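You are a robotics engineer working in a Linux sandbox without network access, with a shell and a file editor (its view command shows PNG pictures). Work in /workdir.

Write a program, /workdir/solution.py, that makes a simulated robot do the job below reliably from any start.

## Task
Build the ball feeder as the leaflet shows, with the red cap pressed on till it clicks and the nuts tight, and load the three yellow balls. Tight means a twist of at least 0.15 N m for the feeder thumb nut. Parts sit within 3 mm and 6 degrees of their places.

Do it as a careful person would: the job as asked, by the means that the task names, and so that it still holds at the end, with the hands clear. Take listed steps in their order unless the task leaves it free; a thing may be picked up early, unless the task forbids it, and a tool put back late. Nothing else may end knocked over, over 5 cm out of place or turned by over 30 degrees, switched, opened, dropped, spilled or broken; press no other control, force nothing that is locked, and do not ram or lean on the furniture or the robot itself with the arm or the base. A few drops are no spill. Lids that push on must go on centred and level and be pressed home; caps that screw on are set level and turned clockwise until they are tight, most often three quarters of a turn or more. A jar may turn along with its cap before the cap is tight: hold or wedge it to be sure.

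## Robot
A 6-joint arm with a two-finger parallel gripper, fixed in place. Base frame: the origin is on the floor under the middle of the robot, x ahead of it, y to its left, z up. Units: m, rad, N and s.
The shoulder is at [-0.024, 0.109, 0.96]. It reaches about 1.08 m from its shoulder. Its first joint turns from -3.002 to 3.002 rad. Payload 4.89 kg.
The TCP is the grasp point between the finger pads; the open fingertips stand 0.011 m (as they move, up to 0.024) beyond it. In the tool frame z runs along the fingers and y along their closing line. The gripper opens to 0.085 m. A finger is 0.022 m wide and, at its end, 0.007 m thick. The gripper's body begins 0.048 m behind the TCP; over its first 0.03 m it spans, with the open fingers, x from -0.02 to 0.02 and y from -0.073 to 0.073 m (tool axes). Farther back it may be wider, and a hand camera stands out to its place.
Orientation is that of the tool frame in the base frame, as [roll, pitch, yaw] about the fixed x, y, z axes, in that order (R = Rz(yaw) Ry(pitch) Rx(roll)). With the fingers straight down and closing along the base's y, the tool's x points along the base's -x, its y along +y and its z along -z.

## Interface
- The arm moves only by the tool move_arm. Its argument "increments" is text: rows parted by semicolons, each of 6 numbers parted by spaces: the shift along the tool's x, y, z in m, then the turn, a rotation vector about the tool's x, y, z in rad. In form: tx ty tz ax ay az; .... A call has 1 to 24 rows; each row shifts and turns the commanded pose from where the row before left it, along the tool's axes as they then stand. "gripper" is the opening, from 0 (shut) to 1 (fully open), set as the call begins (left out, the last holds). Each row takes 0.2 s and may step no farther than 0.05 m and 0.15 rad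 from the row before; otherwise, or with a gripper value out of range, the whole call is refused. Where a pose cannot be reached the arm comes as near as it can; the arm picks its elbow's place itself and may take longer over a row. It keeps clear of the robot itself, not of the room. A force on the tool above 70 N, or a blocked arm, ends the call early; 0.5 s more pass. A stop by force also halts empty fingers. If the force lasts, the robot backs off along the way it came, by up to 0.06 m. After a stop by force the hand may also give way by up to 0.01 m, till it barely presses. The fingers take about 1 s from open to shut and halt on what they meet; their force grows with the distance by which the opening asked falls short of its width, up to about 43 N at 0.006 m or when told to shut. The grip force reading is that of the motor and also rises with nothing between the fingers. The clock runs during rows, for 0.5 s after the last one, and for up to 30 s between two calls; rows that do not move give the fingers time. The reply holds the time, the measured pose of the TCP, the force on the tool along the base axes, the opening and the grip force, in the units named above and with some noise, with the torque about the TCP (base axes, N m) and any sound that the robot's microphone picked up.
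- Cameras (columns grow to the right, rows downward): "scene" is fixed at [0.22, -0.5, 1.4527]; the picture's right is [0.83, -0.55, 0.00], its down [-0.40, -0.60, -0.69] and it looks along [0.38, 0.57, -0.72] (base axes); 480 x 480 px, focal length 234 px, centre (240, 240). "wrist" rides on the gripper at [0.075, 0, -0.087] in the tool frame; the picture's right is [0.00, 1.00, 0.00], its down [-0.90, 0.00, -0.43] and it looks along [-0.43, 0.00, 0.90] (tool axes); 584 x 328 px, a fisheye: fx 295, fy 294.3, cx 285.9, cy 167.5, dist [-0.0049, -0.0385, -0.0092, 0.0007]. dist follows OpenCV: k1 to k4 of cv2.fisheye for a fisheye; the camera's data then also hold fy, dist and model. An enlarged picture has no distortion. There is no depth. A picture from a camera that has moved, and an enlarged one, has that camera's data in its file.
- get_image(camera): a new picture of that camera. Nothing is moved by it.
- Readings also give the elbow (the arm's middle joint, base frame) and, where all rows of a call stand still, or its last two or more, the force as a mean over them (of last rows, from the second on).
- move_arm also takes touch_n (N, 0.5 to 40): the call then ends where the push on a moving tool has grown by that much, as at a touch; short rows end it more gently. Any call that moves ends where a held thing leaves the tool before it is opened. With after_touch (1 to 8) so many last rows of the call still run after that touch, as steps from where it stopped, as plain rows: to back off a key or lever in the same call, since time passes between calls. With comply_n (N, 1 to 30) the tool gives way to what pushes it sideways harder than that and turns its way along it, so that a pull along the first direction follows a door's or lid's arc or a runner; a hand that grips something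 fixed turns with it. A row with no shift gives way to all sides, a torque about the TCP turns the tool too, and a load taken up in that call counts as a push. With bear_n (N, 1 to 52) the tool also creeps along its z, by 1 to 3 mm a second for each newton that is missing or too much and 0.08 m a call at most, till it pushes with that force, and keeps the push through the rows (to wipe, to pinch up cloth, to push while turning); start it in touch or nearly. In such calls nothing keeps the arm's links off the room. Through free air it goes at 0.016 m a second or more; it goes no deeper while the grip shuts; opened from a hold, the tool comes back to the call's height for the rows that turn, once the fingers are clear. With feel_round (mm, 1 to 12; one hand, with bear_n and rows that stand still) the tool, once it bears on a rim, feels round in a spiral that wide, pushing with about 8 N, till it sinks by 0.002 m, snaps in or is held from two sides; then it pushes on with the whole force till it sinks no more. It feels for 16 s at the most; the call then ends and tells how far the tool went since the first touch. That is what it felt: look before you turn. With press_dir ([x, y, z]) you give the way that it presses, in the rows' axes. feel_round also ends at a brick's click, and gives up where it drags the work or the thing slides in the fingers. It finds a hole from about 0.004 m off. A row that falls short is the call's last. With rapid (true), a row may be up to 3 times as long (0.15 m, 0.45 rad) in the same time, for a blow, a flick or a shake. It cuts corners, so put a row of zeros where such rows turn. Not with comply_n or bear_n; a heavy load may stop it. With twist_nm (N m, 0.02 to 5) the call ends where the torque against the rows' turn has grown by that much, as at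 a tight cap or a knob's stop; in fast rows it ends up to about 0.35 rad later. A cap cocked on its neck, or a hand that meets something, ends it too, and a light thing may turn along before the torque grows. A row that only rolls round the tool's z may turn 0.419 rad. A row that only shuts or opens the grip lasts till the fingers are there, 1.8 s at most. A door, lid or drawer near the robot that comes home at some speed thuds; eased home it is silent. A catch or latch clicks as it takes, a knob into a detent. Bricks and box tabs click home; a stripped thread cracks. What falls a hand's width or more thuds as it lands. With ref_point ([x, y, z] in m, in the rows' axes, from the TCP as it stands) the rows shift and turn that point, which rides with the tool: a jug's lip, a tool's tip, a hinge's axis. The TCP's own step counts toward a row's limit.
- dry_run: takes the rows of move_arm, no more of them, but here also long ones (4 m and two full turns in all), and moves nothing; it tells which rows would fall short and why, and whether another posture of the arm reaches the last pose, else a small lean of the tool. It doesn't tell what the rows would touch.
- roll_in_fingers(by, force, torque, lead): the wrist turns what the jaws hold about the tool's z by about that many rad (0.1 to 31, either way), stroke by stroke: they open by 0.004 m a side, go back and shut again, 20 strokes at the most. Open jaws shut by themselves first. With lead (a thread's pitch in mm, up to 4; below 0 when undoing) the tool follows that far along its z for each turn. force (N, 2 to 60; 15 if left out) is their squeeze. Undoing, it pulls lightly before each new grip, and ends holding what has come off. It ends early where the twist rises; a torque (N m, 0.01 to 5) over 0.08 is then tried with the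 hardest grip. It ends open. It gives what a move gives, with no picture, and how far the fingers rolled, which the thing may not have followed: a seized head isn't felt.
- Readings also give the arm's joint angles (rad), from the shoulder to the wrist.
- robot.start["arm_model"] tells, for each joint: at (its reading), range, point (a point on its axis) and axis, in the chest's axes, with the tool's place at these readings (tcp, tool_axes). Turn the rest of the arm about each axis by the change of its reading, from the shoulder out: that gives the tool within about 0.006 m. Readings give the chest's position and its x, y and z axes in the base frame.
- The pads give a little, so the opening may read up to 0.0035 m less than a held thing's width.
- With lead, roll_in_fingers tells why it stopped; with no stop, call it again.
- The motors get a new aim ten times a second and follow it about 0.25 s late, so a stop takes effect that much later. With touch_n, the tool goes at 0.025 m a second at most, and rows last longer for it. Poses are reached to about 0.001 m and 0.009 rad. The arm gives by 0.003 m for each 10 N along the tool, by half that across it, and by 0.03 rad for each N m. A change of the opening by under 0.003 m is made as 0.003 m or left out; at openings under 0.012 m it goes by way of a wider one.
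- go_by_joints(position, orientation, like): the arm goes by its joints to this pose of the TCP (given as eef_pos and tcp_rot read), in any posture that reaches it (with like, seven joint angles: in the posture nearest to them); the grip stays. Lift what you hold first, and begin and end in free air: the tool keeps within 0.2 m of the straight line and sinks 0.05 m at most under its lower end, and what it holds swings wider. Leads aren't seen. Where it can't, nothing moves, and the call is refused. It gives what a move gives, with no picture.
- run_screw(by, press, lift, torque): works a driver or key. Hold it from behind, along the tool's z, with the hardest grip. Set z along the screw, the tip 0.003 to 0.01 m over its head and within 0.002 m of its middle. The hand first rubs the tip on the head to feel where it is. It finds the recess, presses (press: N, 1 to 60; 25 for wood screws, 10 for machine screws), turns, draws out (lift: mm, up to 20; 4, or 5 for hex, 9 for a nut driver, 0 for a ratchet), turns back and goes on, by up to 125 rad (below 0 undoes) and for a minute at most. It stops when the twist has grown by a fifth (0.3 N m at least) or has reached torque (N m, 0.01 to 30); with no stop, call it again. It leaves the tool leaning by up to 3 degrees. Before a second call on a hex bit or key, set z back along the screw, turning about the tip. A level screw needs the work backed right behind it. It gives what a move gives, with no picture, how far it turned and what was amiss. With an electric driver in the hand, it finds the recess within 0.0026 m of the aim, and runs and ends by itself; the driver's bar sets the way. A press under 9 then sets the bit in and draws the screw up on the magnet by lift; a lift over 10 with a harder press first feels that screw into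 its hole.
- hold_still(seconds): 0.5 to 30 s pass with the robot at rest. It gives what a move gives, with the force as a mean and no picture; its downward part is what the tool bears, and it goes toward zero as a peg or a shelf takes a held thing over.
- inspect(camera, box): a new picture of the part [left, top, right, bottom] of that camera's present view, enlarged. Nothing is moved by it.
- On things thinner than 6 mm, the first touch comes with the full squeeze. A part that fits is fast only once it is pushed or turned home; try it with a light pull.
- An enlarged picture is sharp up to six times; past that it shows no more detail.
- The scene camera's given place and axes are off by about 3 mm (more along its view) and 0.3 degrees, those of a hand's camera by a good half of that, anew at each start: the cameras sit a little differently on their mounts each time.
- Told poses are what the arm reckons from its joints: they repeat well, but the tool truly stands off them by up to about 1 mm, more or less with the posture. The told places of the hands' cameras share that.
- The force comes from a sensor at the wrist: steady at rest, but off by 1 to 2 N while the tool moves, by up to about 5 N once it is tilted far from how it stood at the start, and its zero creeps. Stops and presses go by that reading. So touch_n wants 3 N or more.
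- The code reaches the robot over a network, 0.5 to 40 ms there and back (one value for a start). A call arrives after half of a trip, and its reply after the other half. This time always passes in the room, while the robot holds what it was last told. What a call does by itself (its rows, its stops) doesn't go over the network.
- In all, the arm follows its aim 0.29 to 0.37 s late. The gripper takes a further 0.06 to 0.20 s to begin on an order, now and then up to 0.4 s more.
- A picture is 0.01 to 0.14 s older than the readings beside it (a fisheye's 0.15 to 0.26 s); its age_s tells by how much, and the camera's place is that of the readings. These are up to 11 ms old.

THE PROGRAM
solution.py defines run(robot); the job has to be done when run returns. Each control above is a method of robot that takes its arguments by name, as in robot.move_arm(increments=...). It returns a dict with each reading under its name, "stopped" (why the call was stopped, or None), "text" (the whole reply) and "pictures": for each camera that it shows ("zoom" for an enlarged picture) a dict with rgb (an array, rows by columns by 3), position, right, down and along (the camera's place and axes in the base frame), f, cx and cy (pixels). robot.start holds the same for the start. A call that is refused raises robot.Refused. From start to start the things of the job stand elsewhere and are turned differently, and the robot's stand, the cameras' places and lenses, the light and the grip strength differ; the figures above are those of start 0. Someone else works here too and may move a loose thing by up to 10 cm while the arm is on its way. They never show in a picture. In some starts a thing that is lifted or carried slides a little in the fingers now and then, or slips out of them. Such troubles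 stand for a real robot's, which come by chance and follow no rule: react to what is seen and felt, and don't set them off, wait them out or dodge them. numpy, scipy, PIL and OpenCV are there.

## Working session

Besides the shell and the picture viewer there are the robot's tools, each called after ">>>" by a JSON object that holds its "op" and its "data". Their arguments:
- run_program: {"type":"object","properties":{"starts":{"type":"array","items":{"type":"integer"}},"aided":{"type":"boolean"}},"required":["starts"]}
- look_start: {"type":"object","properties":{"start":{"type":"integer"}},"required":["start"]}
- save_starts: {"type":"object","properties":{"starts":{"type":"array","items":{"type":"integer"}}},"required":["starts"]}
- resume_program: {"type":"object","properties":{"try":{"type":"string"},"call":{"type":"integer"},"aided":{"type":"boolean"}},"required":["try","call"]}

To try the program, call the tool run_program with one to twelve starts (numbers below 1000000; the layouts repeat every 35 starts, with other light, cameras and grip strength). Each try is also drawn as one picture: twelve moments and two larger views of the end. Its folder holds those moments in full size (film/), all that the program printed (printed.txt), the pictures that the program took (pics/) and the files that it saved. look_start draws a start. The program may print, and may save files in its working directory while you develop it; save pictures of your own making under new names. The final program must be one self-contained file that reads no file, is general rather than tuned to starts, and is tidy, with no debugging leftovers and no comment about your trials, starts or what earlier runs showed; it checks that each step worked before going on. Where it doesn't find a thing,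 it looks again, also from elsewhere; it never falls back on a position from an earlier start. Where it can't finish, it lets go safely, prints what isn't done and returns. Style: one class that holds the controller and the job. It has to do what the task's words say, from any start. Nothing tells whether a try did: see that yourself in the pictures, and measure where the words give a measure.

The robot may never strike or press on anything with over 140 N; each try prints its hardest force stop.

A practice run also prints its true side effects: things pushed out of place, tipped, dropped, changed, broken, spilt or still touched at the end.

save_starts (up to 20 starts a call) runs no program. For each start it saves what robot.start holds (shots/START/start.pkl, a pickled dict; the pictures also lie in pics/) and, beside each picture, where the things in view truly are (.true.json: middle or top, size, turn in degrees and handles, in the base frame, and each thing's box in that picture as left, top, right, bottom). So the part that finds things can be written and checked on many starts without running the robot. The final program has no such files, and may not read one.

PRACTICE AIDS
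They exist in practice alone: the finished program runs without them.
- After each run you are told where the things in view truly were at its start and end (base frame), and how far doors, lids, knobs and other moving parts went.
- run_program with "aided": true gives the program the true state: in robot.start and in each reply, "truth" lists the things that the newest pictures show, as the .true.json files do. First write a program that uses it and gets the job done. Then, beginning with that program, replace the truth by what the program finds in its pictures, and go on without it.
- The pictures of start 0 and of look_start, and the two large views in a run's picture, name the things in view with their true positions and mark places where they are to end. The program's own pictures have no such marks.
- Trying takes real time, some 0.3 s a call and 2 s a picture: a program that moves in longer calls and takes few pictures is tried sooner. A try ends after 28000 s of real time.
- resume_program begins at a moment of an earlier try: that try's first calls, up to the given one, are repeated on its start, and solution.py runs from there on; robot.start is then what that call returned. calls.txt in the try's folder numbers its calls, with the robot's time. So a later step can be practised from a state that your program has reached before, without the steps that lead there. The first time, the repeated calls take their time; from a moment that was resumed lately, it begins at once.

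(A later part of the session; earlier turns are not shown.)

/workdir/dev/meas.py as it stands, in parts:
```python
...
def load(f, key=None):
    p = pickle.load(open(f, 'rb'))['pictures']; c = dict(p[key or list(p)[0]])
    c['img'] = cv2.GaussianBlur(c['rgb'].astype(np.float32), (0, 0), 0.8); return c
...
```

```bash
cd /workdir && grep -l "hardest press" runs/*/log.txt; n=$(grep -n "hardest press" runs/024_start29/log.txt | head -1 | cut -d: -f1); sed -n "$((n-45)),$((n+12))p" runs/024_start29/log.txt | cut -c1-260
```

```text
runs/024_start29/log.txt
  align 1 calls, miss [ 0.4  -0.36  0.69] [ 1.4  -1.25  4.19]
   #33 t72 move {'touch_n': 4} n=10 p=[733.5   0.6 784.6] F=[-0.2, -0.7, 1.0] M=[0.11, -0.04, 0.01] w=59.2 g=0  
   #34 t74 move {'gripper': 0.0} n=2 p=[733.9   1.4 785.1] F=[-0.3, -1.1, 0.3] M=[0.17, -0.05, 0.0] w=50.0 g=29  
   #35 t75 move  n=5 p=[734.    1.4 809.4] F=[-0.5, -1.0, 0.6] M=[0.15, -0.09, -0.02] w=50.0 g=29  
   #36 t77 move  n=4 p=[733.7   1.6 837.1] F=[-0.2, -0.5, 0.5] M=[0.1, -0.05, 0.0] w=50.0 g=28  
  inhand chute view 37 like 2.59 moved [0.03 1.1  0.55] [0.   0.2  0.11] True 0.1s
   #38 t78 move  n=1 p=[733.9   1.6 853.3] F=[0.0, -1.5, -0.2] M=[0.22, -0.01, -0.02] w=50.0 g=29  
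   #39 t82 move  n=17 p=[865.7 204.2 928.5] F=[0.3, 1.2, -0.5] M=[-0.16, 0.07, 0.0] w=50.0 g=29  
  inhand chute view 40 like 2.57 moved [-1.45 -0.74 -0.52] [-0.03  0.81  0.08] True 1.1s
  fit check_base base view 41 share 0.88 like 2.17 moved [0.26 0.02 0.05] [-0.   -0.    0.07] 
   #42 t88 move {'touch_n': 5} n=24 p=[865.9 202.2 815.1] F=[0.1, 0.3, 0.0] M=[-0.02, 0.02, 0.01] w=50.0 g=28  
   #43 t89 move {'touch_n': 5} n=2 p=[866.  201.9 804.4] F=[0.7, 0.1, 0.3] M=[0.01, 0.1, -0.01] w=50.0 g=28  
   #44 t90 move  n=1 p=[864.8 203.8 804.5] F=[0.3, -0.1, -0.1] M=[0.03, 0.05, -0.01] w=50.0 g=29  
   #45 t91 move  n=1 p=[864.8 203.8 804.5] F=[0.6, 0.1, 0.3] M=[0.01, 0.09, -0.01] w=50.0 g=29  
   #46 t92 move  n=1 p=[864.8 203.8 804.5] F=[0.6, -0.1, 0.1] M=[0.04, 0.09, -0.01] w=50.0 g=29  
  align 3 calls, miss [ 0.21 -0.55 -0.71] [-3.26 -1.59  2.6 ]
   #47 t94 move {'touch_n': 7} n=12 p=[865.1 203.1 798.1] F=[-0.3, 0.6, -0.1] M=[-0.03, 0.06, 0.0] w=50.0 g=29 stopped in row 8: the force on the tool  
   #48 t96 hold {'seconds': 1.0} n=1 p=[865.1 203.1 798.1] F=[-0.6, 0.7, 0.2] M=[-0.04, 0.05, 0.01] w=50.0 g=28  
   #49 t98 move {'touch_n': 7} n=9 p=[865.2 203.8 789.4] F=[0.4, 0.7, -0.3] M=[-0.09, 0.07, 0.01] w=50.0 g=29 stopped in row 9: the force on the tool  
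   #50 t100 hold {'seconds': 1.0} n=1 p=[865.1 203.7 789.7] F=[-0.1, 0.1, 1.0] M=[-0.11, 0.04, 0.01] w=50.0 g=28  
  lower left -0.0
   #51 t101 move {'gripper': 0.7} n=2 p=[865.7 203.3 789.6] F=[-0.1, 0.3, 0.3] M=[-0.04, -0.01, 0.0] w=60.1 g=0  
   #52 t104 move  n=12 p=[865.3 207.  909.9] F=[0.1, -0.5, 0.5] M=[0.08, 0.02, -0.01] w=60.1 g=0  
  fit seated chute view 53 share 0.84 like 2.62 moved [ 0.3  -0.15 -0.03] [-0.04  0.02 -0.15] 
STEP 1 motor after call 53 wall 138
   #54 t105 move  n=1 p=[865.2 207.1 919.6] F=[-0.1, -0.1, -0.1] M=[0.01, 0.01, -0.02] w=60.1 g=0  
   #55 t109 move {'gripper': 1.0} n=16 p=[ 802.7  543.5 1035.8] F=[-0.6, 1.0, -0.8] M=[-0.12, -0.08, -0.05] w=84.8 g=0  
  scan 56 0.9s motor 3.55
   #57 t112 move {'gripper': 1.0} n=8 p=[813.5 605.1 943.2] F=[-0.5, 1.9, -1.1] M=[-0.25, -0.08, -0.14] w=84.8 g=0  
  tri motor True view 58 mid [894.48 626.37 788.29] foot 8.3 tilt 0.0 like 2.71 views 56 58 0.5s
  takes motor {} 2 0.0s
   #59 t113 move  n=2 p=[813.6 605.2 968.6] F=[-0.2, 1.3, -1.9] M=[-0.15, -0.09, -0.11] w=84.8 g=0  
   #60 t116 move {'gripper': 1.0} n=12 p=[ 774.8  480.9 1170. ] F=[0.0, 1.8, -1.2] M=[-0.22, -0.01, -0.07] w=84.8 g=0  
  scan 61 2.0s motor 3.55, nut 3.17, ball ring 2.78, collar 2.76, collar 2.76, motor 2.66
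   #62 t119 move  n=1 p=[ 775.   480.7 1172.1] F=[-0.2, 1.6, -1.4] M=[-0.19, -0.05, -0.08] w=84.8 g=0  
   #63 t124 move {'gripper': 1.0} n=20 p=[ 802.5    2.3 1208.2] F=[0.0, -0.4, -0.1] M=[0.06, 0.03, 0.0] w=84.8 g=0  
  scan 64 1.6s cap 3.93, long spacer 3.84, long spacer 3.79, nut 3.79, ball 3.77, collar 3.75, short spacer 3.74, long spacer 3.73, short spacer 3.70, short spacer 3.68, nut 3.64, nut 3.60, motor 2.93, motor 2.75
  spot [659.8  188.43 740.29]
   #65 t131 move {'gripper': 1.0} n=22 p=[ 801.7  543.3 1035.7] F=[-0.1, 1.1, -0.6] M=[-0.15, -0.02, -0.04] w=84.8 g=0  
  scan 66 1.0s motor 3.54, tube 2.54
   #67 t134 move {'gripper': 1.0} n=8 p=[813.3 607.  943.9] F=[0.3, 1.9, -1.6] M=[-0.24, 0.0, -0.09] w=84.8 g=0  
  tri motor True view 68 mid [894.7  626.27 788.29] foot 8.3 tilt 0.0 like 2.71 views 66 68 0.5s
  takes motor {'snug': True} 2 0.1s
  plan motor 0.0s cost 4.90 width 8 play 10 firm 1.00 low 51.9 take [ 51.98 -17.98  70.92] put [ 14.24 -53.13  15.  ] to tilt 0
   #69 t138 move {'gripper': 0.21} n=12 p=[881.6 580.6 907.7] F=[0.0, 1.5, -2.6] M=[0.13, -0.06, -0.02] w=18.1 g=0  
   #70 t141 move {'touch_n': 5} n=13 p=[881.9 581.  870.3] F=[-0.2, 1.6, -3.3] M=[0.21, -0.1, -0.06] w=18.1 g=0  {'the forearm leant on something, up to 42 N': '', 'hardest press of base, trunk or arm so far': '42 N'}
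  fit confirm motor view 71 share 0.65 like 2.25 moved [-0.64  0.02 -0.  ] [ 0.01 -0.02  0.36] 
   #72 t142 move  n=1 p=[882.2 582.3 871.3] F=[-0.5, 1.3, -2.4] M=[0.12, -0.11, -0.08] w=18.1 g=0 stopped in row 1: the arm was blocked (forearm on something outside); the commanded pose is now the measured one {'the forearm leant on something, up to 76 N': ''
   #73 t143 move  n=1 p=[881.1 582.4 870.3] F=[-0.4, 1.3, -3.1] M=[0.22, -0.11, -0.07] w=18.1 g=0  {'the forearm leant on something, up to 46 N': '', 'hardest press of base, trunk or arm so far': '76 N'}
   #74 t144 move  n=1 p=[880.9 583.3 871.5] F=[-0.6, 0.4, -2.7] M=[0.23, -0.13, -0.04] w=18.1 g=0 stopped in row 1: the arm was blocked (forearm on something outside); the commanded pose is now the measured one {'the forearm leant on something, up to 81 N': ''
   #75 t145 move  n=1 p=[880.  583.1 870. ] F=[-0.8, 0.5, -2.8] M=[0.24, -0.13, -0.09] w=18.1 g=0  {'the forearm leant on something, up to 45 N': '', 'hardest press of base, trunk or arm so far': '81 N'}
  align 4 calls, miss [ -1.19  -1.27 -11.82] [-3.88 19.94 -4.55]
   #76 t148 move {'touch_n': 4} n=12 p=[887.5 621.  851.4] F=[-0.1, 1.2, -3.0] M=[0.21, -0.09, -0.01] w=18.1 g=0  {'the forearm leant on something, up to 64 N': '', 'hardest press of base, trunk or arm so far': '81 N'}
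   #77 t148 move  n=1 p=[887.6 621.1 851.3] F=[-0.2, 1.1, -3.3] M=[0.23, -0.1, -0.02] w=18.1 g=0  {'the forearm leant on something, up to 65 N': '', 'hardest press of base, trunk or arm so far': '81 N'}
   #78 t150 move {'gripper': 0.0} n=2 p=[888.4 620.5 850.8] F=[1.8, 0.8, -0.1] M=[0.13, -0.09, 0.03] w=8.0 g=28  {'the forearm leant on something, up to 65 N': '', 'hardest press of base, trunk or arm so far': '81 N'}
   #79 t152 move  n=5 p=[889.5 614.5 857.2] F=[-0.1, 1.1, -6.1] M=[0.23, -0.09, -0.02] w=8.0 g=29  {'the forearm leant on something, up to 61 N': '', 'hardest press of base, trunk or arm so far': '81 N'}
   #80 t153 move  n=5 p=[889.4 614.8 902. ] F=[-0.5, 1.1, -5.3] M=[0.15, -0.1, -0.08] w=8.0 g=29  {'hardest press of base, trunk or arm so far': '81 N'}
  inhand motor view 81 like 2.16 moved [-0.35  2.73 -0.16] [-0.75 -0.05 -0.8 ] True 0.1s
```

```bash
cd /workdir && grep -vE "^   #" runs/024_start22/log.txt | awk '/^STEP 14/,/^END/' | grep -vE "align|scan|takes" | cut -c1-200 | head -130
```

```text
STEP 14 nut after call 793 wall 3898
  tri nut True view 805 mid [803.05 206.59 849.46] foot 95.7 tilt 128.8 like 2.00 views 803 805 1.3s
  spot [684.65 469.24 740.79]
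  tri nut True view 825 mid [802.38 206.5  851.87] foot 98.0 tilt 132.8 like 2.05 views 823 825 1.1s
MISHAP the fingers can not get at the nut
STEP 14 nut after call 826 wall 3968
  tri nut False view 831 mid [788.73 207.3  883.65] foot 130.5 tilt 144.0 like 1.85 views 829 831 1.2s
  tri nut False view 853 mid [ 457.65 -190.34  763.78] foot 11.6 tilt 90.0 like 1.53 views 851 853 1.2s
  tri nut True view 858 mid [608.29 109.82 752.4 ] foot 0.2 tilt 90.0 like 2.31 views 856 858 1.3s
  spot [684.87 486.26 740.79]
  tri nut True view 869 mid [608.16 109.98 752.2 ] foot 0.2 tilt 90.0 like 2.35 views 867 869 1.4s
  plan nut 0.2s cost 1.44 width 24 play 10 firm 1.00 low 9.5 take [-0.   0.   0.3] put [ 0. -0. 30.] to tilt 90
  fit confirm nut view 873 share 0.54 like 2.17 moved [ 0.21  0.49 -0.  ] [0.   0.   0.22] 
  inhand nut view 879 like 2.39 moved [0.05 0.05 0.33] [-0.  -0.   0.7] True 0.1s
MISHAP the nut slipped out of the fingers
STEP 14 nut after call 882 wall 4073
  tri nut True view 887 mid [637.11 284.52 752.13] foot 0.2 tilt 90.0 like 2.39 views 885 887 1.2s
  spot [656.26 430.26 740.79]
  tri nut True view 898 mid [637.15 284.64 752.23] foot 0.2 tilt 90.0 like 2.45 views 896 898 1.3s
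  plan nut 0.2s cost 0.03 width 24 play 10 firm 1.00 low 1.5 take [ 0.   -0.   15.32] put [-0.  0. 15.] to tilt 90
  fit confirm nut view 902 share 0.56 like 2.04 moved [ 0.36  0.14 -0.  ] [ 0.  -0.  -1.1] 
  inhand nut view 908 like 2.34 moved [-0.04  0.07 -0.06] [-0.    0.01  0.48] True 0.1s
  inhand nut view 910 like 2.40 moved [-0.    0.04  0.08] [-0.   0.   0.2] True 0.1s
  lower left 8.3
  tri nut True view 924 mid [657.13 427.26 760.24] foot 8.2 tilt 90.0 like 2.51 views 922 924 1.3s
  spot [625.02 322.56 740.79]
  tri nut True view 935 mid [657.   427.15 760.28] foot 8.2 tilt 90.0 like 2.52 views 933 935 1.4s
  plan nut 0.2s cost 0.03 width 24 play 10 firm 1.00 low 9.5 take [ 0.   -0.   16.16] put [ 0. -0. 15.] to tilt 90
  fit confirm nut view 939 share 0.56 like 2.36 moved [ 0.32  0.57 -0.  ] [ 0.   -0.   -0.72] 
  inhand nut view 947 like 2.44 moved [-0.03 -0.05 -0.05] [-0.    0.02  0.11] True 0.1s
  inhand nut view 949 like 2.36 moved [-0.02 -0.32  0.  ] [0.   0.02 0.03] True 0.1s
  lower left 0.4
  tri nut True view 959 mid [626.1  322.45 752.34] foot 0.2 tilt 90.0 like 2.38 views 957 959 1.2s
  spot [637.17 425.09 740.79]
  tri nut True view 970 mid [626.   322.32 752.27] foot 0.2 tilt 90.0 like 2.44 views 968 970 1.3s
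  plan nut 0.1s cost 0.03 width 24 play 10 firm 1.00 low 1.5 take [ 0. -0. 16.] put [ 0. -0. 15.] to tilt 90
  fit confirm nut view 974 share 0.52 like 2.11 moved [-0.07  0.72 -0.  ] [ 0.   -0.    0.45] 
  inhand nut view 980 like 2.41 moved [0.01 0.38 0.1 ] [-0.   0.  -0.1] True 0.1s
  inhand nut view 982 like 2.42 moved [-0.08  0.05 -0.24] [-0.    0.02 -0.11] True 0.1s
  lower left 8.4
  tri nut True view 994 mid [637.47 425.1  760.25] foot 8.2 tilt 90.0 like 2.48 views 992 994 1.3s
  spot [622.73 321.47 740.79]
  tri nut True view 1005 mid [637.34 425.48 760.26] foot 8.2 tilt 90.0 like 2.49 views 1003 1005 1.1s
  plan nut 0.1s cost 0.03 width 24 play 10 firm 1.00 low 9.5 take [ 0.  -0.  15.4] put [-0. -0. 15.] to tilt 90
  fit confirm nut view 1009 share 0.51 like 2.32 moved [-0.16  0.45 -0.  ] [ 0.   -0.    0.06] 
  inhand nut view 1015 like 2.42 moved [-0.08  0.03 -0.24] [-0.    0.03  0.29] True 0.0s
  inhand nut view 1017 like 2.36 moved [-0.09 -0.07 -0.28] [-0.    0.03  0.12] True 0.1s
  lower left 0.4
  tri nut True view 1028 mid [622.92 322.18 752.27] foot 0.2 tilt 90.0 like 2.42 views 1026 1028 1.3s
  spot [652.16 423.8  740.79]
  tri nut True view 1039 mid [622.94 322.25 752.27] foot 0.2 tilt 90.0 like 2.45 views 1037 1039 1.4s
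  plan nut 0.2s cost 0.03 width 24 play 10 firm 1.00 low 1.5 take [ 0.   -0.   15.18] put [ 0.  0. 15.] to tilt 90
  fit confirm nut view 1043 share 0.50 like 2.05 moved [-0.32  0.5  -0.  ] [0.   0.   0.51] 
  inhand nut view 1049 like 2.38 moved [ 0.01 -0.6   0.03] [-0.    0.03  0.23] True 0.1s
  inhand nut view 1051 like 2.39 moved [-0.13  0.02 -0.41] [ 0.    0.03 -0.34] True 0.1s
  lower left 8.7
MISHAP the nut can not be taken the right way
STEP 14 nut after call 1059 wall 4454
  tri nut True view 1064 mid [652.47 423.4  760.26] foot 8.2 tilt 90.0 like 2.49 views 1062 1064 1.5s
  spot [620.05 322.27 740.79]
  tri nut True view 1075 mid [652.63 423.28 760.24] foot 8.2 tilt 90.0 like 2.48 views 1073 1075 1.6s
  plan nut 0.2s cost 0.03 width 24 play 10 firm 1.00 low 9.5 take [ 0.   -0.   15.32] put [ 0.  0. 15.] to tilt 90
  fit confirm nut view 1079 share 0.54 like 2.32 moved [-0.23  0.7  -0.  ] [ 0.   -0.    0.28] 
  inhand nut view 1086 like 2.47 moved [0.   0.15 0.12] [-0.    0.01  0.07] True 0.1s
  inhand nut view 1088 like 2.34 moved [-0.15 -0.09 -0.49] [ 0.    0.02 -0.11] True 0.1s
  lower left 0.7
  tri nut True view 1098 mid [619.07 324.04 752.27] foot 0.2 tilt 90.0 like 2.42 views 1096 1098 1.3s
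  spot [641.65 429.38 740.79]
  tri nut True view 1109 mid [619.01 323.99 752.25] foot 0.2 tilt 90.0 like 2.44 views 1107 1109 1.4s
  plan nut 0.1s cost 0.04 width 24 play 10 firm 1.00 low 1.5 take [ 0.   -0.   15.18] put [ 0.  0. 15.] to tilt 90
  fit confirm nut view 1113 share 0.55 like 2.13 moved [0.02 0.51 0.  ] [ 0.   -0.   -0.69] 
  inhand nut view 1118 like 2.36 moved [-0.29  0.54 -1.01] [-0.   -0.   -0.03] True 0.1s
  inhand nut view 1120 like 2.46 moved [-0.13 -0.21 -0.35] [-0.    0.    0.03] True 0.1s
  lower left 7.8
  tri nut True view 1133 mid [640.94 429.33 760.28] foot 8.2 tilt 90.0 like 2.52 views 1131 1133 1.7s
  spot [620.39 325.77 740.79]
  tri nut True view 1144 mid [640.87 429.02 760.29] foot 8.2 tilt 90.0 like 2.46 views 1142 1144 1.4s
  plan nut 0.2s cost 0.03 width 24 play 10 firm 1.00 low 9.5 take [ 0.   -0.   16.88] put [-0. -0. 15.] to tilt 90
  fit confirm nut view 1148 share 0.50 like 2.28 moved [-0.18  0.41 -0.  ] [ 0.   -0.    0.02] 
  inhand nut view 1153 like 2.37 moved [-0.05 -0.53 -0.1 ] [ 0.    0.01 -0.97] True 0.1s
  inhand nut view 1155 like 2.38 moved [-0.09  0.27 -0.26] [ 0.    0.02 -0.06] True 0.1s
  lower left 0.5
  tri nut True view 1165 mid [620.05 324.44 752.41] foot 0.2 tilt 90.0 like 2.37 views 1163 1165 1.1s
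  spot [639.17 427.17 740.79]
  tri nut True view 1176 mid [620.12 324.12 752.25] foot 0.2 tilt 90.0 like 2.42 views 1174 1176 1.3s
  plan nut 0.1s cost 0.03 width 24 play 10 firm 1.00 low 1.5 take [ 0.   -0.   15.37] put [ 0.  0. 15.] to tilt 90
  fit confirm nut view 1180 share 0.52 like 2.13 moved [ 0.16  0.62 -0.  ] [ 0.   -0.   -0.81] 
  inhand nut view 1186 like 2.39 moved [0.06 0.77 0.25] [ 0.    0.03 -0.23] True 0.1s
  inhand nut view 1188 like 2.49 moved [ 0.14 -0.27  0.54] [-0.    0.02 -0.04] True 0.1s
  lower left 7.6
  tri nut True view 1201 mid [639.44 427.13 760.26] foot 8.2 tilt 90.0 like 2.51 views 1199 1201 1.3s
  spot [617.5  323.49 740.79]
  tri nut True view 1212 mid [639.18 427.15 760.29] foot 8.2 tilt 90.0 like 2.47 views 1210 1212 1.3s
  plan nut 0.2s cost 0.03 width 24 play 10 firm 1.00 low 9.5 take [ 0.   -0.   16.84] put [-0.  0. 15.] to tilt 90
  fit confirm nut view 1216 share 0.55 like 2.31 moved [ 0.34  0.42 -0.  ] [ 0.  -0.  -0.4] 
  inhand nut view 1223 like 2.40 moved [ 0.21 -0.07  0.83] [0.   0.03 0.66] True 0.1s
  inhand nut view 1225 like 2.38 moved [-0.14  0.27 -0.35] [-0.    0.02  0.09] True 0.1s
  lower left -0.0
MISHAP the nut can not be taken the right way
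STEP 14 nut after call 1232 wall 4877
  tri nut True view 1237 mid [617.4  323.66 752.38] foot 0.2 tilt 90.0 like 2.37 views 1235 1237 1.1s
  spot [638.44 430.27 740.79]
  tri nut True view 1248 mid [617.6  323.79 752.25] foot 0.2 tilt 90.0 like 2.43 views 1246 1248 1.4s
  plan nut 0.1s cost 0.03 width 24 play 10 firm 1.00 low 1.5 take [ 0.   -0.   15.94] put [-0.  0. 15.] to tilt 90
  fit confirm nut view 1252 share 0.50 like 2.06 moved [-0.29  0.73 -0.  ] [ 0.   -0.    0.21] 
  inhand nut view 1258 like 2.38 moved [ 0.16 -0.07  0.62] [0.   0.01 0.03] True 0.1s
  inhand nut view 1260 like 2.36 moved [-0.2  -0.14 -0.62] [-0.    0.03 -0.03] True 0.1s
  lower left 8.2
  tri nut True view 1273 mid [638.25 430.31 760.29] foot 8.2 tilt 90.0 like 2.50 views 1271 1273 1.5s
  spot [623.62 328.92 740.79]
  tri nut True view 1284 mid [638.59 430.12 760.28] foot 8.2 tilt 90.0 like 2.48 views 1282 1284 1.4s
  plan nut 0.2s cost 0.03 width 24 play 10 firm 1.00 low 9.5 take [ 0.  -0.  15.2] put [-0.  0. 15.] to tilt 90
  fit confirm nut view 1288 share 0.51 like 2.26 moved [-0.48  0.47 -0.  ] [ 0.   -0.    0.44] 
  inhand nut view 1295 like 2.41 moved [-0.09  0.15 -0.22] [-0.    0.02  0.19] True 0.1s
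  inhand nut view 1297 like 2.40 moved [ 0.05 -0.3   0.23] [-0.    0.01  0.21] True 0.1s
  lower left -0.1
  tri nut True view 1307 mid [622.81 329.79 752.25] foot 0.2 tilt 90.0 like 2.45 views 1305 1307 1.2s
  spot [654.46 439.65 740.79]
  tri nut True view 1318 mid [622.81 329.36 752.29] foot 0.2 tilt 90.0 like 2.41 views 1316 1318 1.2s
  plan nut 0.1s cost 0.03 width 24 play 10 firm 1.00 low 1.5 take [ 0.   -0.   15.56] put [ 0.  0. 15.] to tilt 90
  fit confirm nut view 1322 share 0.52 like 2.08 moved [-0.01  0.67 -0.  ] [ 0.   -0.    0.31] 
  inhand nut view 1327 like 2.41 moved [0.13 0.99 0.52] [-0.    0.02  0.37] True 0.1s
  inhand nut view 1329 like 2.49 moved [ 0.01 -0.47  0.1 ] [-0.    0.02  0.06] True 0.1s
  lower left 7.6
  tri nut True view 1341 mid [654.46 439.4  760.28] foot 8.2 tilt 90.0 like 2.51 views 1339 1341 1.4s
  spot [623.51 324.   740.79]
  tri nut True view 1352 mid [654.42 439.51 760.31] foot 8.2 tilt 90.0 like 2.50 views 1350 1352 1.7s
  plan nut 0.2s cost 0.03 width 24 play 10 firm 1.00 low 9.5 take [ 0.  -0.  16.6] put [-0.  0. 15.] to tilt 90
  fit confirm nut view 1356 share 0.53 like 2.37 moved [-0.14  0.56 -0.  ] [ 0.   -0.   -0.19] 
  inhand nut view 1361 like 2.42 moved [-0.01  0.33 -0.01] [-0.    0.02 -0.03] True 0.1s
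```

```bash
cd /workdir && ls runs/024_start29/pics | head -30; python3 - <<'EOF'
import pickle,numpy as np
s=pickle.load(open('/workdir/shots/0/start.pkl','rb'))
np.set_printoptions(precision=4,suppress=True)
for k,v in s['arm_model'].items(): print(k,np.array(v) if not isinstance(v,dict) else v)
print(s['elbow'],s['chest position'],s['joint angles'])
EOF
sed -n '/#69 /,/#100 /p' runs/024_start29/log.txt | cut -c1-330 | sed -n '14,60p'
```

```text
000_scene.json
000_scene.png
000_wrist.json
000_wrist.png
005_zoom.json
005_zoom.png
007_zoom.json
007_zoom.png
010_zoom.json
010_zoom.png
014_zoom.json
014_zoom.png
016_zoom.json
016_zoom.png
020_zoom.json
020_zoom.png
024_zoom.json
024_zoom.png
026_zoom.json
026_zoom.png
029_zoom.json
029_zoom.png
032_zoom.json
032_zoom.png
034_zoom.json
034_zoom.png
040_zoom.json
040_zoom.png
047_zoom.json
047_zoom.png
at [ 0.6569 -0.1248  0.      2.0708  1.9464  1.571   0.6557]
range [[-2.9671  2.9671]
 [-1.6581  1.9548]
 [ 0.      0.    ]
 [ 0.0349  2.8623]
 [-1.1519  4.7648]
 [-2.9671  2.9671]
 [-3.0543  3.0543]]
point [[ 0.06    0.      0.    ]
 [-0.0243  0.1093  0.    ]
 [-0.0243  0.1093  0.    ]
 [ 0.0138 -0.0268  0.4217]
 [ 0.3027  0.196   0.278 ]
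 [ 0.2251  0.2965  0.278 ]
 [ 0.3043  0.3576  0.1781]]
axis [[ 0.      0.      1.    ]
 [-0.6106  0.7919  0.    ]
 [ 0.      0.      0.    ]
 [-0.6106  0.7919  0.    ]
 [ 0.6106 -0.7919  0.    ]
 [-0.7919 -0.6106 -0.0003]
 [ 0.0003  0.0001 -1.    ]]
slides [False False False False False False False]
tcp [0.3044 0.3576 0.036 ]
tool_axes [[-1.     -0.0011 -0.0003]
 [-0.0011  1.      0.0001]
 [ 0.0003  0.0001 -1.    ]]
[0.0141, -0.0269, 1.382] [0.0, 0.0001, 0.96] [0.656, -0.126, 0.0, 2.07, 1.946, 1.571, 0.656]
  inhand motor view 81 like 2.16 moved [-0.35  2.73 -0.16] [-0.75 -0.05 -0.8 ] True 0.1s
   #82 t154 move  n=1 p=[888.9 614.4 917.7] F=[-0.4, 1.5, -5.0] M=[0.1, -0.07, -0.08] w=8.0 g=29  {'hardest press of base, trunk or arm so far': '81 N'}
   #83 t159 move  n=21 p=[651.6 186.3 890. ] F=[-0.4, 4.9, -6.3] M=[-0.37, -0.35, -0.59] w=8.0 g=29  {'hardest press of base, trunk or arm so far': '81 N'}
  inhand motor view 84 like 2.24 moved [0.38 0.72 0.24] [ 0.38 -0.12  0.  ] True 0.1s
   #85 t160 move {'touch_n': 4} n=4 p=[652.  185.6 870.6] F=[0.5, 4.4, -6.3] M=[-0.34, -0.27, -0.52] w=8.0 g=28  {'hardest press of base, trunk or arm so far': '81 N'}
   #86 t161 move  n=1 p=[653.1 186.7 872.8] F=[1.1, 4.9, -6.0] M=[-0.39, -0.2, -0.55] w=8.0 g=29  {'hardest press of base, trunk or arm so far': '81 N'}
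  align 1 calls, miss [-0.36 -0.2  -0.17] [2.51 2.52 2.09]
   #87 t166 move {'touch_n': 4} n=20 p=[652.9 186.3 842.9] F=[0.1, 4.9, -6.8] M=[-0.37, -0.37, -0.58] w=8.0 g=29 stopped in row 20: the force on the tool {'hardest press of base, trunk or arm so far': '81 N'}
   #88 t167 hold {'seconds': 1.0} n=1 p=[653.  186.3 843.1] F=[-0.2, 4.9, -6.9] M=[-0.36, -0.39, -0.58] w=8.0 g=29  {'hardest press of base, trunk or arm so far': '81 N'}
  lower left 0.5
   #89 t168 move {'gripper': 0.21} n=2 p=[653.  186.3 843.1] F=[-0.5, 5.6, -4.0] M=[-0.42, -0.43, -0.68] w=18.3 g=0  {'hardest press of base, trunk or arm so far': '81 N'}
   #90 t171 move  n=10 p=[623.8 179.2 931.8] F=[0.6, 4.8, -4.2] M=[-0.35, -0.37, -0.56] w=18.3 g=0  {'hardest press of base, trunk or arm so far': '81 N'}
   #91 t172 move  n=1 p=[623.4 178.4 950.5] F=[0.6, 5.0, -4.9] M=[-0.36, -0.44, -0.57] w=18.3 g=0  {'hardest press of base, trunk or arm so far': '81 N'}
   #92 t175 move {'gripper': 1.0} n=10 p=[ 648.5  184.2 1062.9] F=[-0.2, -0.2, -0.1] M=[0.03, -0.02, 0.01] w=84.8 g=0  {'hardest press of base, trunk or arm so far': '81 N'}
  scan 93 0.3s motor 3.69
   #94 t177 move {'gripper': 1.0} n=9 p=[654.1 271.8 939.3] F=[1.0, 2.3, -0.2] M=[-0.32, 0.14, -0.12] w=84.8 g=0  {'hardest press of base, trunk or arm so far': '81 N'}
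  tri motor True view 95 mid [660.27 187.49 780.29] foot 0.3 tilt 0.0 like 2.63 views 93 95 0.5s
  takes motor {} 38 0.1s
  plan motor 0.0s cost 0.14 width 8 play 10 firm 1.00 low 62.0 take [ 0.   -0.   13.98] put [ 0.    0.01 -3.21] to tilt 0
   #96 t180 move {'gripper': 0.21} n=5 p=[659.8 186.7 917.1] F=[-0.2, 1.0, -0.1] M=[-0.15, 0.0, 0.01] w=18.3 g=0  {'hardest press of base, trunk or arm so far': '81 N'}
   #97 t182 move {'touch_n': 5} n=9 p=[660.1 186.9 886.1] F=[0.0, 0.0, 1.2] M=[-0.01, 0.0, 0.02] w=18.3 g=0  {'hardest press of base, trunk or arm so far': '81 N'}
  fit confirm motor view 98 share 0.65 like 2.47 moved [-0.35 -0.21  0.  ] [-0.01  0.    0.09] 
  align 0 calls, miss [-0.23  0.44 -0.16] [0.82 2.32 0.93]
   #99 t186 move {'touch_n': 4} n=16 p=[660.1 187.2 826.5] F=[-0.3, -0.7, -0.4] M=[0.09, -0.02, 0.02] w=18.1 g=0  {'hardest press of base, trunk or arm so far': '81 N'}
   #100 t187 move {'gripper': 0.0} n=2 p=[660.1 187.  826.5] F=[0.4, -1.8, -0.3] M=[0.08, 0.03, 0.01] w=8.0 g=29  {'hardest press of base, trunk or arm so far': '81 N'}
```

>>> {"op": "look_start", "data": {"start": 29}}

```text
t: 0.0
eef_pos: [0.4342, -0.0574, 1.0386]
tcp_rot: [3.142, 0.0, 3.141]
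force: [0.0, 0.0, 0.0]
ft_torque: [0.0, 0.0, 0.0]
opening: 0.0853
gripper_force: 0.0
joint angles: [-0.513, -0.307, 0.0, 2.096, 1.789, 1.571, -0.513]
elbow: [-0.0492, 0.069, 1.3649]
chest position: [0.0001, 0.0002, 0.9599]
chest axes: [[1.0, 0.0, 0.0], [0.0, 1.0, 0.0], [0.0, 0.0, 1.0]]
pictures: runs/025_start29/pics/000_scene.png, runs/025_start29/pics/000_wrist.png
```

```bash
cd /workdir; ls; wc -l src/*.py; free -m; nproc
```

```text
__pycache__
build.sh
dev
pics
runs
shots
solution.py
src
src_021
src_022
src_022b
src_023
start0
  184 src/a_head.py
  243 src/b_arm.py
  428 src/c_vision.py
  278 src/d_world.py
  507 src/e_job.py
 1640 total
               total        used        free      shared  buff/cache   available
Mem:            3984         381        3452          13         390        3602
Swap:              0           0           0
2
```

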